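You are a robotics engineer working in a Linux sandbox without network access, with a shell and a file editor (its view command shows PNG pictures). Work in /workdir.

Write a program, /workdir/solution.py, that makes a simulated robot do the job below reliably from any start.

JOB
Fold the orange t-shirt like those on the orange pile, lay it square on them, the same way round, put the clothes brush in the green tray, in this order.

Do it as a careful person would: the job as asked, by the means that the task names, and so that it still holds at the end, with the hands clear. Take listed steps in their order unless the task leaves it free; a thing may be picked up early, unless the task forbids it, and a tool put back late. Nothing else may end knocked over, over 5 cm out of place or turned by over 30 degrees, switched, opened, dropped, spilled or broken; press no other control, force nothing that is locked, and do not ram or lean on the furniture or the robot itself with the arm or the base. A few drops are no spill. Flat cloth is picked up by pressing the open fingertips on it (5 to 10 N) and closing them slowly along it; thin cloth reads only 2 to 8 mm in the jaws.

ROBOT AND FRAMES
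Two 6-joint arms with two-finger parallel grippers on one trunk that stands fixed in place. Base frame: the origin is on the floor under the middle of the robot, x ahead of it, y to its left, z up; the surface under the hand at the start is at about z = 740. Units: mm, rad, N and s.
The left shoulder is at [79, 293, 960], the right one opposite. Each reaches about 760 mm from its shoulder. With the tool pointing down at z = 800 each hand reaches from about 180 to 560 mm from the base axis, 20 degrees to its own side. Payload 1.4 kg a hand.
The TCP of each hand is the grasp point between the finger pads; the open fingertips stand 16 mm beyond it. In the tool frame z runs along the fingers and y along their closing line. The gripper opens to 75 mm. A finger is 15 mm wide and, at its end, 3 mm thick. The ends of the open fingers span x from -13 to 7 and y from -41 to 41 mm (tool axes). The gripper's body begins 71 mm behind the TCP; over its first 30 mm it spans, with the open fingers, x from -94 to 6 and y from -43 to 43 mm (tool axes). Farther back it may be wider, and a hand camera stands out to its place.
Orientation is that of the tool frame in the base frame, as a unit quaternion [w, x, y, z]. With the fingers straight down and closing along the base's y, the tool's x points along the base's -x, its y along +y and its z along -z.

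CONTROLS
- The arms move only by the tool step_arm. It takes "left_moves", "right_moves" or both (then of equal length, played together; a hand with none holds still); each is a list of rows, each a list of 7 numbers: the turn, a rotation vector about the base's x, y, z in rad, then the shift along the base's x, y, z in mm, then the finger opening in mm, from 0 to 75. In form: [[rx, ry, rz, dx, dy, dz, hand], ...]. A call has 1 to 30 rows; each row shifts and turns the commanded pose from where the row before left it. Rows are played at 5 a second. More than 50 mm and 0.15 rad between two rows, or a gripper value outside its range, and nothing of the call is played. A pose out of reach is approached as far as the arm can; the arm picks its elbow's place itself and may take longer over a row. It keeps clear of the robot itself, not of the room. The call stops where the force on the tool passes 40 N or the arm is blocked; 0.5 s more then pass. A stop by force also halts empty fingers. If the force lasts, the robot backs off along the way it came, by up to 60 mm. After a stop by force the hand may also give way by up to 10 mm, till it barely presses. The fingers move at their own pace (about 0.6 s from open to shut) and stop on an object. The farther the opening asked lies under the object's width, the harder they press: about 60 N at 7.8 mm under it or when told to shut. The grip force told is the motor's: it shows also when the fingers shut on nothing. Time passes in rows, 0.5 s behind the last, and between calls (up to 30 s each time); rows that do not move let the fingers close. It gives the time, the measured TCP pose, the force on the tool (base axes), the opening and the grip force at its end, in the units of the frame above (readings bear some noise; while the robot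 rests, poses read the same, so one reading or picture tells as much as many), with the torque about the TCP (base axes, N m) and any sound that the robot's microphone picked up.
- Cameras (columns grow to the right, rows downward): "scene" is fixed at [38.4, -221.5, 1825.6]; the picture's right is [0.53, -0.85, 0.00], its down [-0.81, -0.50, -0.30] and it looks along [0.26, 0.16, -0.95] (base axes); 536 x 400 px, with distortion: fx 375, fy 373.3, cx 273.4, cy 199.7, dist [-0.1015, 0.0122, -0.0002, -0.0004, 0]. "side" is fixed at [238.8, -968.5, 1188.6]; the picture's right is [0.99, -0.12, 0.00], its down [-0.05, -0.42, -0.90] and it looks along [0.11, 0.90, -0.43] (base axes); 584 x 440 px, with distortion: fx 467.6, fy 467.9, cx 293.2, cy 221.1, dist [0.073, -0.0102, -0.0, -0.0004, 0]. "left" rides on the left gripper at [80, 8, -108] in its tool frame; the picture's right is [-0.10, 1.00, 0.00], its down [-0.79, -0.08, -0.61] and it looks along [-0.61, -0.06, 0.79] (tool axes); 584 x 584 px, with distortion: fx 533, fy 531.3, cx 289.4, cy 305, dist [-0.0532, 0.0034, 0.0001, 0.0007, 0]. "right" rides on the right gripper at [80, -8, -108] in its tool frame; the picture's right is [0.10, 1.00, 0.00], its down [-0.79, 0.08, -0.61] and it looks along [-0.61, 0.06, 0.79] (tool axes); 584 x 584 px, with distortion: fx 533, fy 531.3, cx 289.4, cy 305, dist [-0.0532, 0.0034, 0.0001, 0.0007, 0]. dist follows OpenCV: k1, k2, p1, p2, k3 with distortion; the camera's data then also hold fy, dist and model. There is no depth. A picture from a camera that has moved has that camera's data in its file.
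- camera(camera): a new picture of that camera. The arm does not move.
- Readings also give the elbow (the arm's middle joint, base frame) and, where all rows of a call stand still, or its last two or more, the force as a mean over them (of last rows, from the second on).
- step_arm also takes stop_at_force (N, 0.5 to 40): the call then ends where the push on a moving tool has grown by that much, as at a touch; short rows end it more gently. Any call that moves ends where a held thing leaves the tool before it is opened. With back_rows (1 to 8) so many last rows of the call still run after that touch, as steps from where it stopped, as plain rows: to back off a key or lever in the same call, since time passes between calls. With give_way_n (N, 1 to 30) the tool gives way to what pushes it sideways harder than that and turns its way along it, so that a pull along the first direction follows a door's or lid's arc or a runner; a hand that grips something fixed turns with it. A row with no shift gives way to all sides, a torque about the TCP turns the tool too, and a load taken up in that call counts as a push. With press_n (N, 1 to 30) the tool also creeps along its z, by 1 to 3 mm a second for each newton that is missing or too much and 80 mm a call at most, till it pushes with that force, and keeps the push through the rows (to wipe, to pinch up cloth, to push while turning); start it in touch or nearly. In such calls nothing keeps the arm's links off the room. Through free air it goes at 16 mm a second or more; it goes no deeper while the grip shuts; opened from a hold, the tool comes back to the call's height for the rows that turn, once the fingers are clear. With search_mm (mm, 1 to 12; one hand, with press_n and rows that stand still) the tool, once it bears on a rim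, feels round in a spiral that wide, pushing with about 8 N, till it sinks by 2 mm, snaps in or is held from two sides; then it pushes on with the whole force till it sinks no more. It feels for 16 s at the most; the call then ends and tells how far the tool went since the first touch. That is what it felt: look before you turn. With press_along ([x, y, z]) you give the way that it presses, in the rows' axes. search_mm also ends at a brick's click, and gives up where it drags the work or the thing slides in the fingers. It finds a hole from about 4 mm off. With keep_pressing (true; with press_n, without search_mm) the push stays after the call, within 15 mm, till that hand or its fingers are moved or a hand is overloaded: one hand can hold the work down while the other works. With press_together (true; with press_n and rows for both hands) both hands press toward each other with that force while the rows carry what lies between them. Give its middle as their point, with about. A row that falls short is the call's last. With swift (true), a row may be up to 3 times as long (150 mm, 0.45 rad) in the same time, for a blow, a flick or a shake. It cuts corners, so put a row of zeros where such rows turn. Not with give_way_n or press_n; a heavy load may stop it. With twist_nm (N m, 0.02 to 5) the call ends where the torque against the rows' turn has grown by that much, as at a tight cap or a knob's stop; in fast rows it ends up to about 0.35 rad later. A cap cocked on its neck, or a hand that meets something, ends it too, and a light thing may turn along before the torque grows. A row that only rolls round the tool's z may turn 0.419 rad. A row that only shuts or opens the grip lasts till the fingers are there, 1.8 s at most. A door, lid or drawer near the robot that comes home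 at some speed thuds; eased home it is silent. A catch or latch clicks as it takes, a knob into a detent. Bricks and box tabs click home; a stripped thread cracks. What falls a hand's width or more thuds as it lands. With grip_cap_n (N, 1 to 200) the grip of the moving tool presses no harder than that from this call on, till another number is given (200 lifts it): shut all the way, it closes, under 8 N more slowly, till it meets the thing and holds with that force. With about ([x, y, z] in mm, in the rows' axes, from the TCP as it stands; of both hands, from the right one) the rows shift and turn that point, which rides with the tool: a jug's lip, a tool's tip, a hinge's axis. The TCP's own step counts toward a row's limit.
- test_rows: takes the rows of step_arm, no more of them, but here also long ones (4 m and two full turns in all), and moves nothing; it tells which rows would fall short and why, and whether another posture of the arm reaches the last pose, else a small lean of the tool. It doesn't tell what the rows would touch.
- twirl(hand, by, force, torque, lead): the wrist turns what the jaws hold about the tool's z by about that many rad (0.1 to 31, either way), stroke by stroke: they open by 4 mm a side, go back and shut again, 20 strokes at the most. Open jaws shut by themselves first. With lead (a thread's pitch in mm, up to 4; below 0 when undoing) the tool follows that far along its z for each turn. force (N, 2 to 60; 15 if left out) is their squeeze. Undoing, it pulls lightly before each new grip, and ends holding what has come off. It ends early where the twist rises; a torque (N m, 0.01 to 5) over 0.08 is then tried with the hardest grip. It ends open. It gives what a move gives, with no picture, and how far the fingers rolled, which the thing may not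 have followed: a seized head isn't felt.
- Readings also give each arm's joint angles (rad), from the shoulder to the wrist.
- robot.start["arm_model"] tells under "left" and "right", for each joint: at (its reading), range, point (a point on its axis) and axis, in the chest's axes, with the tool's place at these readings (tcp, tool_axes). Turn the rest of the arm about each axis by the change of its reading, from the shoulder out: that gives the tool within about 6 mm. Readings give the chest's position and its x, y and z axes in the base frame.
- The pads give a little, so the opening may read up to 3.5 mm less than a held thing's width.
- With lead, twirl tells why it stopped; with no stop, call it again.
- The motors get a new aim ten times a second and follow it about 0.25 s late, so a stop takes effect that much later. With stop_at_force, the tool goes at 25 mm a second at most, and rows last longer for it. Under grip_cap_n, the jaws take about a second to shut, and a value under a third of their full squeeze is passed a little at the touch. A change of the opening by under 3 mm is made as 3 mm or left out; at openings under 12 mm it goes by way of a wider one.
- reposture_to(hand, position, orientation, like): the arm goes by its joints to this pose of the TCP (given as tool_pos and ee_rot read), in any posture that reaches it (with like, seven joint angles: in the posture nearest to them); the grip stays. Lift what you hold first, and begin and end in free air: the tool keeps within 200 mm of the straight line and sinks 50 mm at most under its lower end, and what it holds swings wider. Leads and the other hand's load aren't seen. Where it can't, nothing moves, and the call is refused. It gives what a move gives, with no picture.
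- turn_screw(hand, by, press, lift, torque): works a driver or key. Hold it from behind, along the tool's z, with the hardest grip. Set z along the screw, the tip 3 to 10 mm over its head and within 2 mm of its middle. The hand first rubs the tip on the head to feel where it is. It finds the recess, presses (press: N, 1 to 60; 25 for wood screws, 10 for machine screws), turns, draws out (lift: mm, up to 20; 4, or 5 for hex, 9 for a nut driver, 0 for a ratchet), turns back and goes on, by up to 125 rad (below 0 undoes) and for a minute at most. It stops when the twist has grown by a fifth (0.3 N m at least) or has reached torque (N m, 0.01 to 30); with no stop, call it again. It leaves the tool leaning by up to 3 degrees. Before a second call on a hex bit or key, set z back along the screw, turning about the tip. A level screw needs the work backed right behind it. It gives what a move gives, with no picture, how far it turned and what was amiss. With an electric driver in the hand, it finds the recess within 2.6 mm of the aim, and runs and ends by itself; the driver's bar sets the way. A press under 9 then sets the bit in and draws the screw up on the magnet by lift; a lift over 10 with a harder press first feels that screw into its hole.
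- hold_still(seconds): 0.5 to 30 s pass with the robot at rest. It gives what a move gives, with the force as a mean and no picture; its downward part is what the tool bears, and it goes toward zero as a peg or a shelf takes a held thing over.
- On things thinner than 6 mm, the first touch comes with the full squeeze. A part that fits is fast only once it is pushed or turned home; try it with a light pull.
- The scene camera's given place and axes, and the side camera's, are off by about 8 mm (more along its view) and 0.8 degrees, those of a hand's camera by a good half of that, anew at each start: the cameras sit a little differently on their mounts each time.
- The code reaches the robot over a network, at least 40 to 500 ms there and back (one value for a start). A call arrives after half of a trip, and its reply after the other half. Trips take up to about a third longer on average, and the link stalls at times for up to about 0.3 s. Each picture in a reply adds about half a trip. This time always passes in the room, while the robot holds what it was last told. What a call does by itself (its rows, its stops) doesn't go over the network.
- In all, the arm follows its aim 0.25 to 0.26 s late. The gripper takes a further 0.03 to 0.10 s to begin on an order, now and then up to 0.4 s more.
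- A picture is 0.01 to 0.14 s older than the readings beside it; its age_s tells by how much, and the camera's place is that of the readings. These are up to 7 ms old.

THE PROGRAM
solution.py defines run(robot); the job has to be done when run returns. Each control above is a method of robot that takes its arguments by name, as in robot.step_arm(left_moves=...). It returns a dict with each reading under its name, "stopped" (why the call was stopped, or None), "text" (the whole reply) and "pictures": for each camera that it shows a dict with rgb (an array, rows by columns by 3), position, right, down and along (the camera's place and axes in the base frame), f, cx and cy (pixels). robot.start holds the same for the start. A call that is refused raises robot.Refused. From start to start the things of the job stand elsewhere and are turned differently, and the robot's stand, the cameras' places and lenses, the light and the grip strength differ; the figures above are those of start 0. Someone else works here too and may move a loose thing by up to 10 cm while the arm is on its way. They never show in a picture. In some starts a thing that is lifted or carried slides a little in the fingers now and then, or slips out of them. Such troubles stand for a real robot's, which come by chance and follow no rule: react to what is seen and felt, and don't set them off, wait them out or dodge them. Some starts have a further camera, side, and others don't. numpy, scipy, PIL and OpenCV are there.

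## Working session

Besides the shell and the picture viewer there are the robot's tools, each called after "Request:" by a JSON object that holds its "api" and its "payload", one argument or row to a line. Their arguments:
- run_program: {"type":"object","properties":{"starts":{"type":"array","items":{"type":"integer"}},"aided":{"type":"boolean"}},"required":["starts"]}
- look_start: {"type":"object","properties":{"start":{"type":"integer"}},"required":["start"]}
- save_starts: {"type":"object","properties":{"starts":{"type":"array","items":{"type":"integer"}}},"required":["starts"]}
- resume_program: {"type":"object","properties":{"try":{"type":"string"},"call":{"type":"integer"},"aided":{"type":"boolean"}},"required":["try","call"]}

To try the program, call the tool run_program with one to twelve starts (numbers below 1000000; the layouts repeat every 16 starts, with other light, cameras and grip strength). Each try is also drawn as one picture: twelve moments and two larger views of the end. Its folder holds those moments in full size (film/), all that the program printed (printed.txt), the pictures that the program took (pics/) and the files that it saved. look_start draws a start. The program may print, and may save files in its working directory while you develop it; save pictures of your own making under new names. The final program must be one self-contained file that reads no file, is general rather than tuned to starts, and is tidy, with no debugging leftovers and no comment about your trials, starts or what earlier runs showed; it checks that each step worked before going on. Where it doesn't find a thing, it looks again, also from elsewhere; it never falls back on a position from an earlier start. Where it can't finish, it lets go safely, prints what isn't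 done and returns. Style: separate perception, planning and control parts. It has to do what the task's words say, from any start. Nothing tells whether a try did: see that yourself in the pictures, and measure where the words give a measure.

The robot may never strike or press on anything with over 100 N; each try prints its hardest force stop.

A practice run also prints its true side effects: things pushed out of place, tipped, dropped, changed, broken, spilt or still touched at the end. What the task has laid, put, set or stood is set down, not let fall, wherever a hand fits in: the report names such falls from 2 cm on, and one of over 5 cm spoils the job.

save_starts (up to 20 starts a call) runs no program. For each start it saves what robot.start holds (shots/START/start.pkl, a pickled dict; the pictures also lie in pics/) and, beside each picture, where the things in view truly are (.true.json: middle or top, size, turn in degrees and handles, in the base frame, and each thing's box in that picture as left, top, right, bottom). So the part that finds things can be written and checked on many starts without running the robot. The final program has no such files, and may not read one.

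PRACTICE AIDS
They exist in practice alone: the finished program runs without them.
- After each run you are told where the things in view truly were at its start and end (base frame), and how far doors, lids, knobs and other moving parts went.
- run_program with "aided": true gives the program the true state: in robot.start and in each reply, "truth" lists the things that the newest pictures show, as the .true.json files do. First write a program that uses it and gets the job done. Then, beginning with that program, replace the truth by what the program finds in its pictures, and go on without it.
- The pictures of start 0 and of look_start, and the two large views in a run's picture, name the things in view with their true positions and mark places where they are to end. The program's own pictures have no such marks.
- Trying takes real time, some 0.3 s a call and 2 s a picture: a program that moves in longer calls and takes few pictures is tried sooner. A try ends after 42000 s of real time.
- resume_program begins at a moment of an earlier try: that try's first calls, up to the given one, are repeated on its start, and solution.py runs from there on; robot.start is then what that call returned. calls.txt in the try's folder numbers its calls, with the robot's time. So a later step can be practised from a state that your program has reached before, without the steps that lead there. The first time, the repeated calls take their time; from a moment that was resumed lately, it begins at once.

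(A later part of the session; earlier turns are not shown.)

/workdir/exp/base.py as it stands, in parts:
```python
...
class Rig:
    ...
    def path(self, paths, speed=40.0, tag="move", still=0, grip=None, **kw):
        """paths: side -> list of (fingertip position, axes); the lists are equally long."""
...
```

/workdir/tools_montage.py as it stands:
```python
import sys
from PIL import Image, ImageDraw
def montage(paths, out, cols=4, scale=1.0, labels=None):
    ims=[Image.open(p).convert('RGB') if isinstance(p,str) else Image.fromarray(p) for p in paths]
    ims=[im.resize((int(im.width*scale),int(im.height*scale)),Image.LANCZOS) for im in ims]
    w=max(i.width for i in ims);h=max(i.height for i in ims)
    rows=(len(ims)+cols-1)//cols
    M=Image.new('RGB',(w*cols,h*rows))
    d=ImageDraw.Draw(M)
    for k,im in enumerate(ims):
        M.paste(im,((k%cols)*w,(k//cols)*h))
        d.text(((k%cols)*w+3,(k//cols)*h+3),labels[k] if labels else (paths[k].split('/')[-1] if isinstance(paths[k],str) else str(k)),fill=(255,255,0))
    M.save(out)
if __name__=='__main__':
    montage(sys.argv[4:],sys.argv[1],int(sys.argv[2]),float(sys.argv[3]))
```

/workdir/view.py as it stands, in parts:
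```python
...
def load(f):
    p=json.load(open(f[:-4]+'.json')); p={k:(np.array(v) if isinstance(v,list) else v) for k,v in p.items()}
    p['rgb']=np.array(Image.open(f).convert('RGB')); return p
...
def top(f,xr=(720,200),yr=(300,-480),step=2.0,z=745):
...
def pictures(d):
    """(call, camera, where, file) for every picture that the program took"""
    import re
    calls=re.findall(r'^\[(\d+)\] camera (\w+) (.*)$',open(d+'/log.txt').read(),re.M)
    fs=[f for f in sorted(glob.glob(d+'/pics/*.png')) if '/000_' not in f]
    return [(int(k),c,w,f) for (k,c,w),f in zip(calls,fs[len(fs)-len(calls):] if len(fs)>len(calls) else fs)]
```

```bash
cd /workdir; ls runs | sed 's/_.*//' | uniq -c | tail -4; grep -v "^{\|   brush" runs/029_start151/log.txt | grep -B6 -A12 "passed its limit" | cut -c1-250 | head -60; for s in 131 147; do echo == $s; grep -v "^{\|   brush" runs/029_start$s/log.txt | sed -n '/find_pile<lay_on/,$p' | sed 's/STOP=stopped in row \([0-9]*\) (\(.\)[^|]*/STOP\1\2 /' | cut -c1-210; done
```

```text
     12 025
     12 026
     12 027
     12 029
   > find tray (403,-342,754 1.5d 170x90)
[107] travel<take_brush<carry_brush<stow_brush t=251.3 cpu=0.1 | r15 [ 270 -728  811] [0 5 0] F=[0 0 1] w=75.0
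[108] camera right hand_view<take_brush<carry_brush<stow_brush
[109] camera scene disturbed<take_brush<carry_brush<stow_brush
   > disturbed  False
[110] take_brush<carry_brush<stow_brush t=252.4 cpu=0.1 | r1 [ 277 -727  803] [1 1 0] F=[-7  1 21] w=74.8
[111] take_brush<carry_brush<stow_brush t=254.1 cpu=0.0 STOP=stopped in row 4 (right hand): the force on the tool passed its limit at 45 N (the reading | r8 [ 270 -725  805] [ 1 -2 -1] F=[ 0  1 15] w=74.9
      NOTE stops so far: 1, the hardest at 45 N
[112] grip<take_brush<carry_brush<stow_brush t=255.0 cpu=0.0 | r2 [ 270 -725  805] [ 1 -2 -1] F=[ 0  1 13] w=74.9
      NOTE stops so far: 1, the hardest at 45 N
[113] rise<take_brush<carry_brush<stow_brush t=256.2 cpu=0.0 | r3 [ 272 -723  864] [1 0 0] F=[ 0  3 -1] w=75.0
      NOTE stops so far: 1, the hardest at 45 N
[114] travel<find_brush<stow_brush t=259.6 cpu=0.0 | l14 [261 336 960] [10  5  0] F=[2 0 0] w=51.4 | r14 [ 231 -418  960] [-35   6   0] F=[ 3 -2  0] w=75.0
      NOTE stops so far: 1, the hardest at 45 N
[115] camera scene find_brush<stow_brush
   > find brush (336,35,768 3.0d 116x37)
[116] camera scene find_tray<stow_brush
   > find tray (403,-341,754 0.0d 170x90)
[117] travel<take_brush<carry_brush<stow_brush t=263.6 cpu=0.2 | r15 [313  29 812] [3 0 0] F=[-1 -1  2] w=75.0
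== 131
[72] camera scene find_pile<lay_on_pile<inspect<stack_shirt
   > find pile (498,-164,773 4.4d 186x168)
[73] hang<travel<approach<take<lay_on_pile<inspec t=185.0 cpu=0.2 | l28 [541 198 780] [-113   25   -1] F=[-8  0  1] w=75.0 | r28 [482 105 779] [61 34  2] F=[-6 -6  0] w=74.5
[74] camera scene disturbed<approach<take<lay_on_pile<inspect<
   > disturbed  False
[75] hang<pinch<take<lay_on_pile<inspect<stack_sh t=186.8 cpu=0.1 | l1 [543 195 751] [-113   26   -2] F=[ 4 -1  1] w=75.0 | r1 [484 105 755] [61 34  1] F=[-1 -2  3] w=74.5
[76] pinch<take<lay_on_pile<inspect<stack_shirt t=198.6 cpu=0.0 | l19 [537 194 744] [-112   29   -3] F=[ 3  0 16] w=6.8 | r19 [503 111 752] [60 38 -2] F=[-3 -5 17] w=3.1
[77] grip<smooth_out<take<lay_on_pile<inspect<sta t=201.0 cpu=0.0 | r6 [514 107 758] [59 39 -5] F=[ 8 -1  8] w=74.2
[78] hang<unload<smooth_out<take<lay_on_pile<insp t=202.3 cpu=0.0 | r2 [485 100 763] [61 34  0] F=[ 6  6 -3] w=74.9
[79] hang<pinch<take<lay_on_pile<inspect<stack_sh t=203.3 cpu=0.0 | r1 [480 106 757] [61 34 -1] F=[-1 -1  2] w=74.9
[80] pinch<take<lay_on_pile<inspect<stack_shirt t=208.0 cpu=0.0 | r19 [466 111 750] [62 34  3] F=[-6 -1 18] w=0.0
[81] grip<smooth_out<take<lay_on_pile<inspect<sta t=210.4 cpu=0.0 | r6 [494 101 757] [60 35 -4] F=[ 4 -3  9] w=74.1
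[82] hang<unload<smooth_out<take<lay_on_pile<insp t=211.7 cpu=0.0 | r2 [480 101 769] [61 34 -2] F=[ 4  3 -4] w=74.5
[83] hang<pinch<take<lay_on_pile<inspect<stack_sh t=212.7 cpu=0.0 | r1 [483 106 756] [61 34  2] F=[-7 -5  2] w=74.5
[84] pinch<take<lay_on_pile<inspect<stack_shirt t=224.6 cpu=0.0 | r19 [482 110 750] [61 36  3] F=[-2 -3 18] w=5.7
[85] hang<unload<lay_on_pile<inspect<stack_shirt t=226.6 cpu=0.0 STOP2r | l2 [542 195 754] [-113   28   -2] F=[ 0  0 -1] w=6.5 | r2 [478 104 756] [61 34  3] F=[1 0 0] w=0.0
[86] lower<let_go t=227.6 cpu=0.0 | l1 [541 195 751] [-113   28   -2] F=[-3  0 -1] w=6.5
[87] grip<let_go t=229.3 cpu=0.0 | l2 [543 195 753] [-113   27   -2] F=[2 0 1] w=74.9 | r2 [479 104 758] [61 34  3] F=[-2 -2  1] w=75.0
[88] hang<travel<let_go t=235.8 cpu=0.1 | l28 [261 335 959] [10  5  0] F=[-1 -1  0] w=74.9 | r28 [ 261 -336  958] [-10   5   0] F=[-1  0 -1] w=75.0
[89] camera side 
== 147
[70] camera scene find_pile<lay_on_pile<inspect<stack_shirt
   > find pile (496,-165,773 4.2d 185x165)
[71] hang<travel<approach<take<lay_on_pile<inspec t=182.4 cpu=0.2 | l28 [545 199 778] [-112   22   -2] F=[-5  0  1] w=74.5 | r28 [487 103 781] [62 34  0] F=[1 1 2] w=74.5
[72] camera scene disturbed<approach<take<lay_on_pile<inspect<
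   > disturbed  False
[73] hang<pinch<take<lay_on_pile<inspect<stack_sh t=183.9 cpu=0.1 | l1 [545 197 751] [-112   23   -3] F=[-9  1  1] w=74.5 | r1 [486 105 755] [63 34 -1] F=[3 0 9] w=74.5
[74] pinch<take<lay_on_pile<inspect<stack_shirt t=186.9 cpu=0.0 STOP10l | l19 [539 198 746] [-111   25   -4] F=[ 5 -1  5] w=33.8 | r19 [493 109 756] [63 36 -1] F=[-3 -2  2] w=34.4
[75] pinch<take<lay_on_pile<inspect<stack_shirt t=194.6 cpu=0.0 | l10 [545 197 743] [-111   25   -4] F=[ 0 -1 16] w=7.0 | r10 [504 112 753] [63 41 -4] F=[-1 -1 16] w=3.8
[76] grip<smooth_out<take<lay_on_pile<inspect<sta t=196.8 cpu=0.0 | r6 [519 107 759] [61 41 -7] F=[ 4 -6  8] w=74.2
[77] hang<unload<smooth_out<take<lay_on_pile<insp t=197.8 cpu=0.0 | r2 [486  98 760] [63 36 -2] F=[ 2  2 -2] w=75.0
[78] hang<unload<smooth_out<take<lay_on_pile<insp t=199.3 cpu=0.0 | r4 [514 108 784] [61 41 -6] F=[ 6  5 -1] w=75.0
[79] hang<pinch<take<lay_on_pile<inspect<stack_sh t=200.3 cpu=0.0 | r2 [492 107 758] [63 35 -4] F=[-6 -6  3] w=74.8
[80] pinch<take<lay_on_pile<inspect<stack_shirt t=204.8 cpu=0.0 | r19 [466 116 751] [65 35  2] F=[-12  -6  18] w=0.0
[81] grip<smooth_out<take<lay_on_pile<inspect<sta t=207.2 cpu=0.0 | r6 [494 107 757] [62 36 -5] F=[-3 -6  7] w=74.5
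[82] hang<unload<smooth_out<take<lay_on_pile<insp t=208.3 cpu=0.0 | r2 [488 103 770] [63 34 -4] F=[ 0  0 -3] w=74.7
[83] hang<pinch<take<lay_on_pile<inspect<stack_sh t=209.3 cpu=0.0 | r2 [489 105 757] [63 34  2] F=[-7 -5  1] w=74.7
[84] pinch<take<lay_on_pile<inspect<stack_shirt t=214.8 cpu=0.0 | r19 [492 108 750] [63 36  3] F=[-2 -4 20] w=0.0
[85] grip<smooth_out<take<lay_on_pile<inspect<sta t=217.4 cpu=0.0 | r6 [514 101 755] [61 37 -2] F=[ 2 -6  9] w=74.1
[86] hang<unload<smooth_out<take<lay_on_pile<insp t=218.7 cpu=0.0 | r2 [487 100 766] [63 34  3] F=[ 8  5 -3] w=74.5
[87] hang<pinch<take<lay_on_pile<inspect<stack_sh t=219.5 cpu=0.0 | r1 [486 104 755] [63 34  3] F=[-5 -4  2] w=74.5
[88] pinch<take<lay_on_pile<inspect<stack_shirt t=223.9 cpu=0.0 | r19 [491 108 750] [62 36  3] F=[-7 -8 19] w=0.9
[89] grip<smooth_out<take<lay_on_pile<inspect<sta t=226.2 cpu=0.0 | r6 [513 101 756] [61 37 -2] F=[ 2 -6  9] w=74.4
[90] hang<unload<smooth_out<take<lay_on_pile<insp t=227.2 cpu=0.0 | r2 [485 101 764] [63 34  3] F=[-4 -2 -1] w=74.8
[91] lower<let_go t=228.3 cpu=0.0 | l2 [552 195 750] [-111   25   -1] F=[-5  1 15] w=7.0
[92] grip<let_go t=229.7 cpu=0.0 | l2 [557 193 746] [-111   24    1] F=[1 0 9] w=74.5 | r2 [486 103 765] [63 34  3] F=[ 0 -1 -1] w=74.8
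[93] hang<travel<let_go t=234.8 cpu=0.0 | l22 [253 341 952] [11  4 -3] F=[ 0 -1 -3] w=74.8 | r22 [ 260 -335  963] [-11   5   0] F=[-2  0 -1] w=74.8
[94] camera side 
```

```bash
cd /workdir && grep -v "^{" runs/029_start151/log.txt | sed -n '/\[10[3-6]\]/,/\[107\]/p' | cut -c1-150 | head -14; python3 - <<'E'
import sys; sys.path.insert(0,'.')
from view import *
P={k:f for k,c,w,f in pictures('runs/029_start151')}
ims=[load(P[105])['rgb'],cv2.resize(load(P[108])['rgb'],(400,400))]
for s in (131,147):
    d=f'runs/029_start{s}'
    P=pictures(d); f=[f for k,c,w,f in P if 'find_pile<lay' in w][0]
    ims.append(top(f,(720,280),(380,-160),1.1,742))
    ims.append(cv2.resize(load(P[-1][3])['rgb'][60:300,120:440],(533,400),interpolation=cv2.INTER_CUBIC))
montage(ims,'tmp/a.png',3,1,['151','151','131','131','147','147'])
E
```

```text
[103] travel<find_brush<stow_brush t=244.8 cpu=0.0 | l15 [264 337 961] [10  5  1] F=[-1  0 -2] w=51.4 | r15 [ 263 -335  958] [-10   5   0] F=[ 1 -2  0
[104] camera scene find_brush<stow_brush
   brush [333.0, 37.0, 755.0] 92.0 0
   > find brush (297,-720,768 0.0d 130x52)
[105] travel<find_tray<stow_brush t=247.4 cpu=0.1 | l8 [260 335 960] [10  5  0] F=[ 2 -1  1] w=51.4 | r8 [ 231 -417  961] [-35   5   0] F=[-2  2 -1] w
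[106] camera scene find_tray<stow_brush
   brush [333.0, 37.0, 755.0] 92.0 0
   > find tray (403,-342,754 1.5d 170x90)
[107] travel<take_brush<carry_brush<stow_brush t=251.3 cpu=0.1 | r15 [ 270 -728  811] [0 5 0] F=[0 0 1] w=75.0Traceback (most recent call last):
  File "<stdin>", line 4, in <module>
KeyError: 105
```

View /workdir/tmp/a.png

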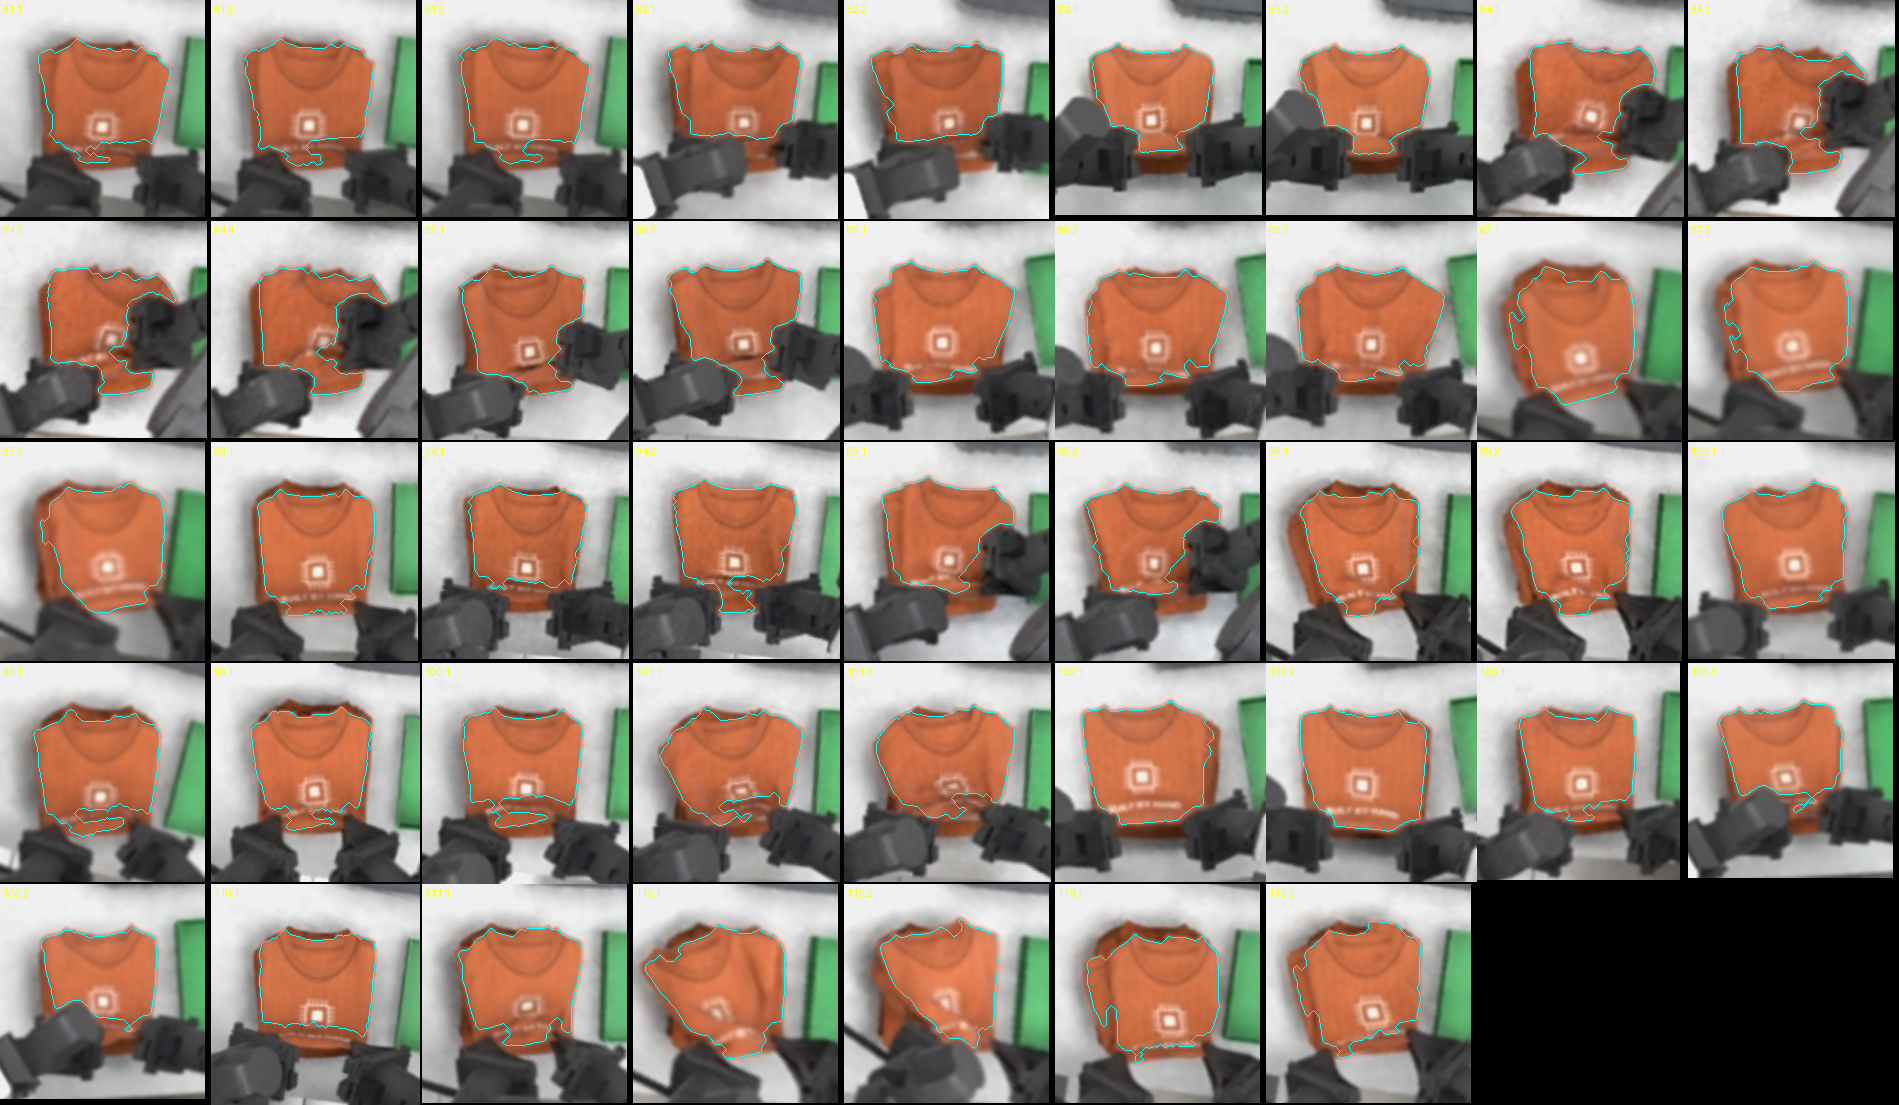

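```bash
cd /workdir && wc -l src/*.py && cat src/0_head.py
```

```text
   88 src/0_head.py
  327 src/1_perception.py
  383 src/2_planning.py
  147 src/3_control.py
  305 src/4_job.py
 1250 total
"""Fold the orange t-shirt, lay it on the orange pile, put the clothes brush in the green tray.

The shirt stays print up throughout. It is slid round until it lies crosswise, both sides are
folded under, the strip is slid on until its collar points away, and it is lifted by its middle
line, which halves it, and laid on the pile. Units: mm, rad, N; base frame.
"""
import contextlib
import itertools
import math
from dataclasses import dataclass, replace
from functools import cached_property, partial

import cv2
import numpy as np
from scipy import ndimage
from scipy.optimize import least_squares
from scipy.spatial.distance import cdist
from scipy.spatial.transform import Rotation

SIDES = ("left", "right")
SIGN = {"left": 1, "right": -1}
TABLE = 740.0
CLOTH = TABLE + 2.0
UP = np.array([0.0, 0.0, 1.0])
FINGERTIP = 16.0
OPEN = 75.0
rad = math.radians


class Trouble(Exception):
    """A step that cannot be finished."""


def wrap(angle, period=2 * math.pi):
    return (angle + period / 2) % period - period / 2


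def direction(angle):
    return np.array([math.cos(angle), math.sin(angle), 0.0])


@dataclass(frozen=True)
class Patch:
    """A rectangle on a level plane; a garment's heading points to its collar."""
    x: float
    y: float
    heading: float
    length: float
    width: float
    z: float = CLOTH

    @property
    def centre(self):
        return np.array([self.x, self.y, self.z])

    @property
    def along(self):
        return direction(self.heading)

    @property
    def across(self):
        return direction(self.heading + math.pi / 2)

    def at(self, along, across, up=0.0):
        return self.centre + along * self.along + across * self.across + up * UP

    def local(self, points):
        return (np.asarray(points)[..., :2] - self.centre[:2]) @ np.array([self.along[:2], self.across[:2]]).T

    def distance(self, points):
        return np.linalg.norm(np.maximum(abs(self.local(points)) - [self.length / 2, self.width / 2], 0), axis=-1)

    def holds(self, points, margin=0.0):
        return self.distance(points) <= margin

    def corners(self):
        return np.array([self.at(a * self.length / 2, b * self.width / 2) for a in (-1, 1) for b in (-1, 1)])

    def moved(self, along=0.0, across=0.0, turn=0.0, **changes):
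        x, y, _ = self.at(along, across)
        return replace(self, x=x, y=y, heading=self.heading + turn, **changes)

    def shifted(self, by):
        return replace(self, x=self.x + by[0], y=self.y + by[1])

    def toward(self, other, share):
        x, y, z = self.centre + (other.centre - self.centre) * share
        return replace(self, x=x, y=y, z=z, heading=self.heading + wrap(other.heading - self.heading) * share)
```

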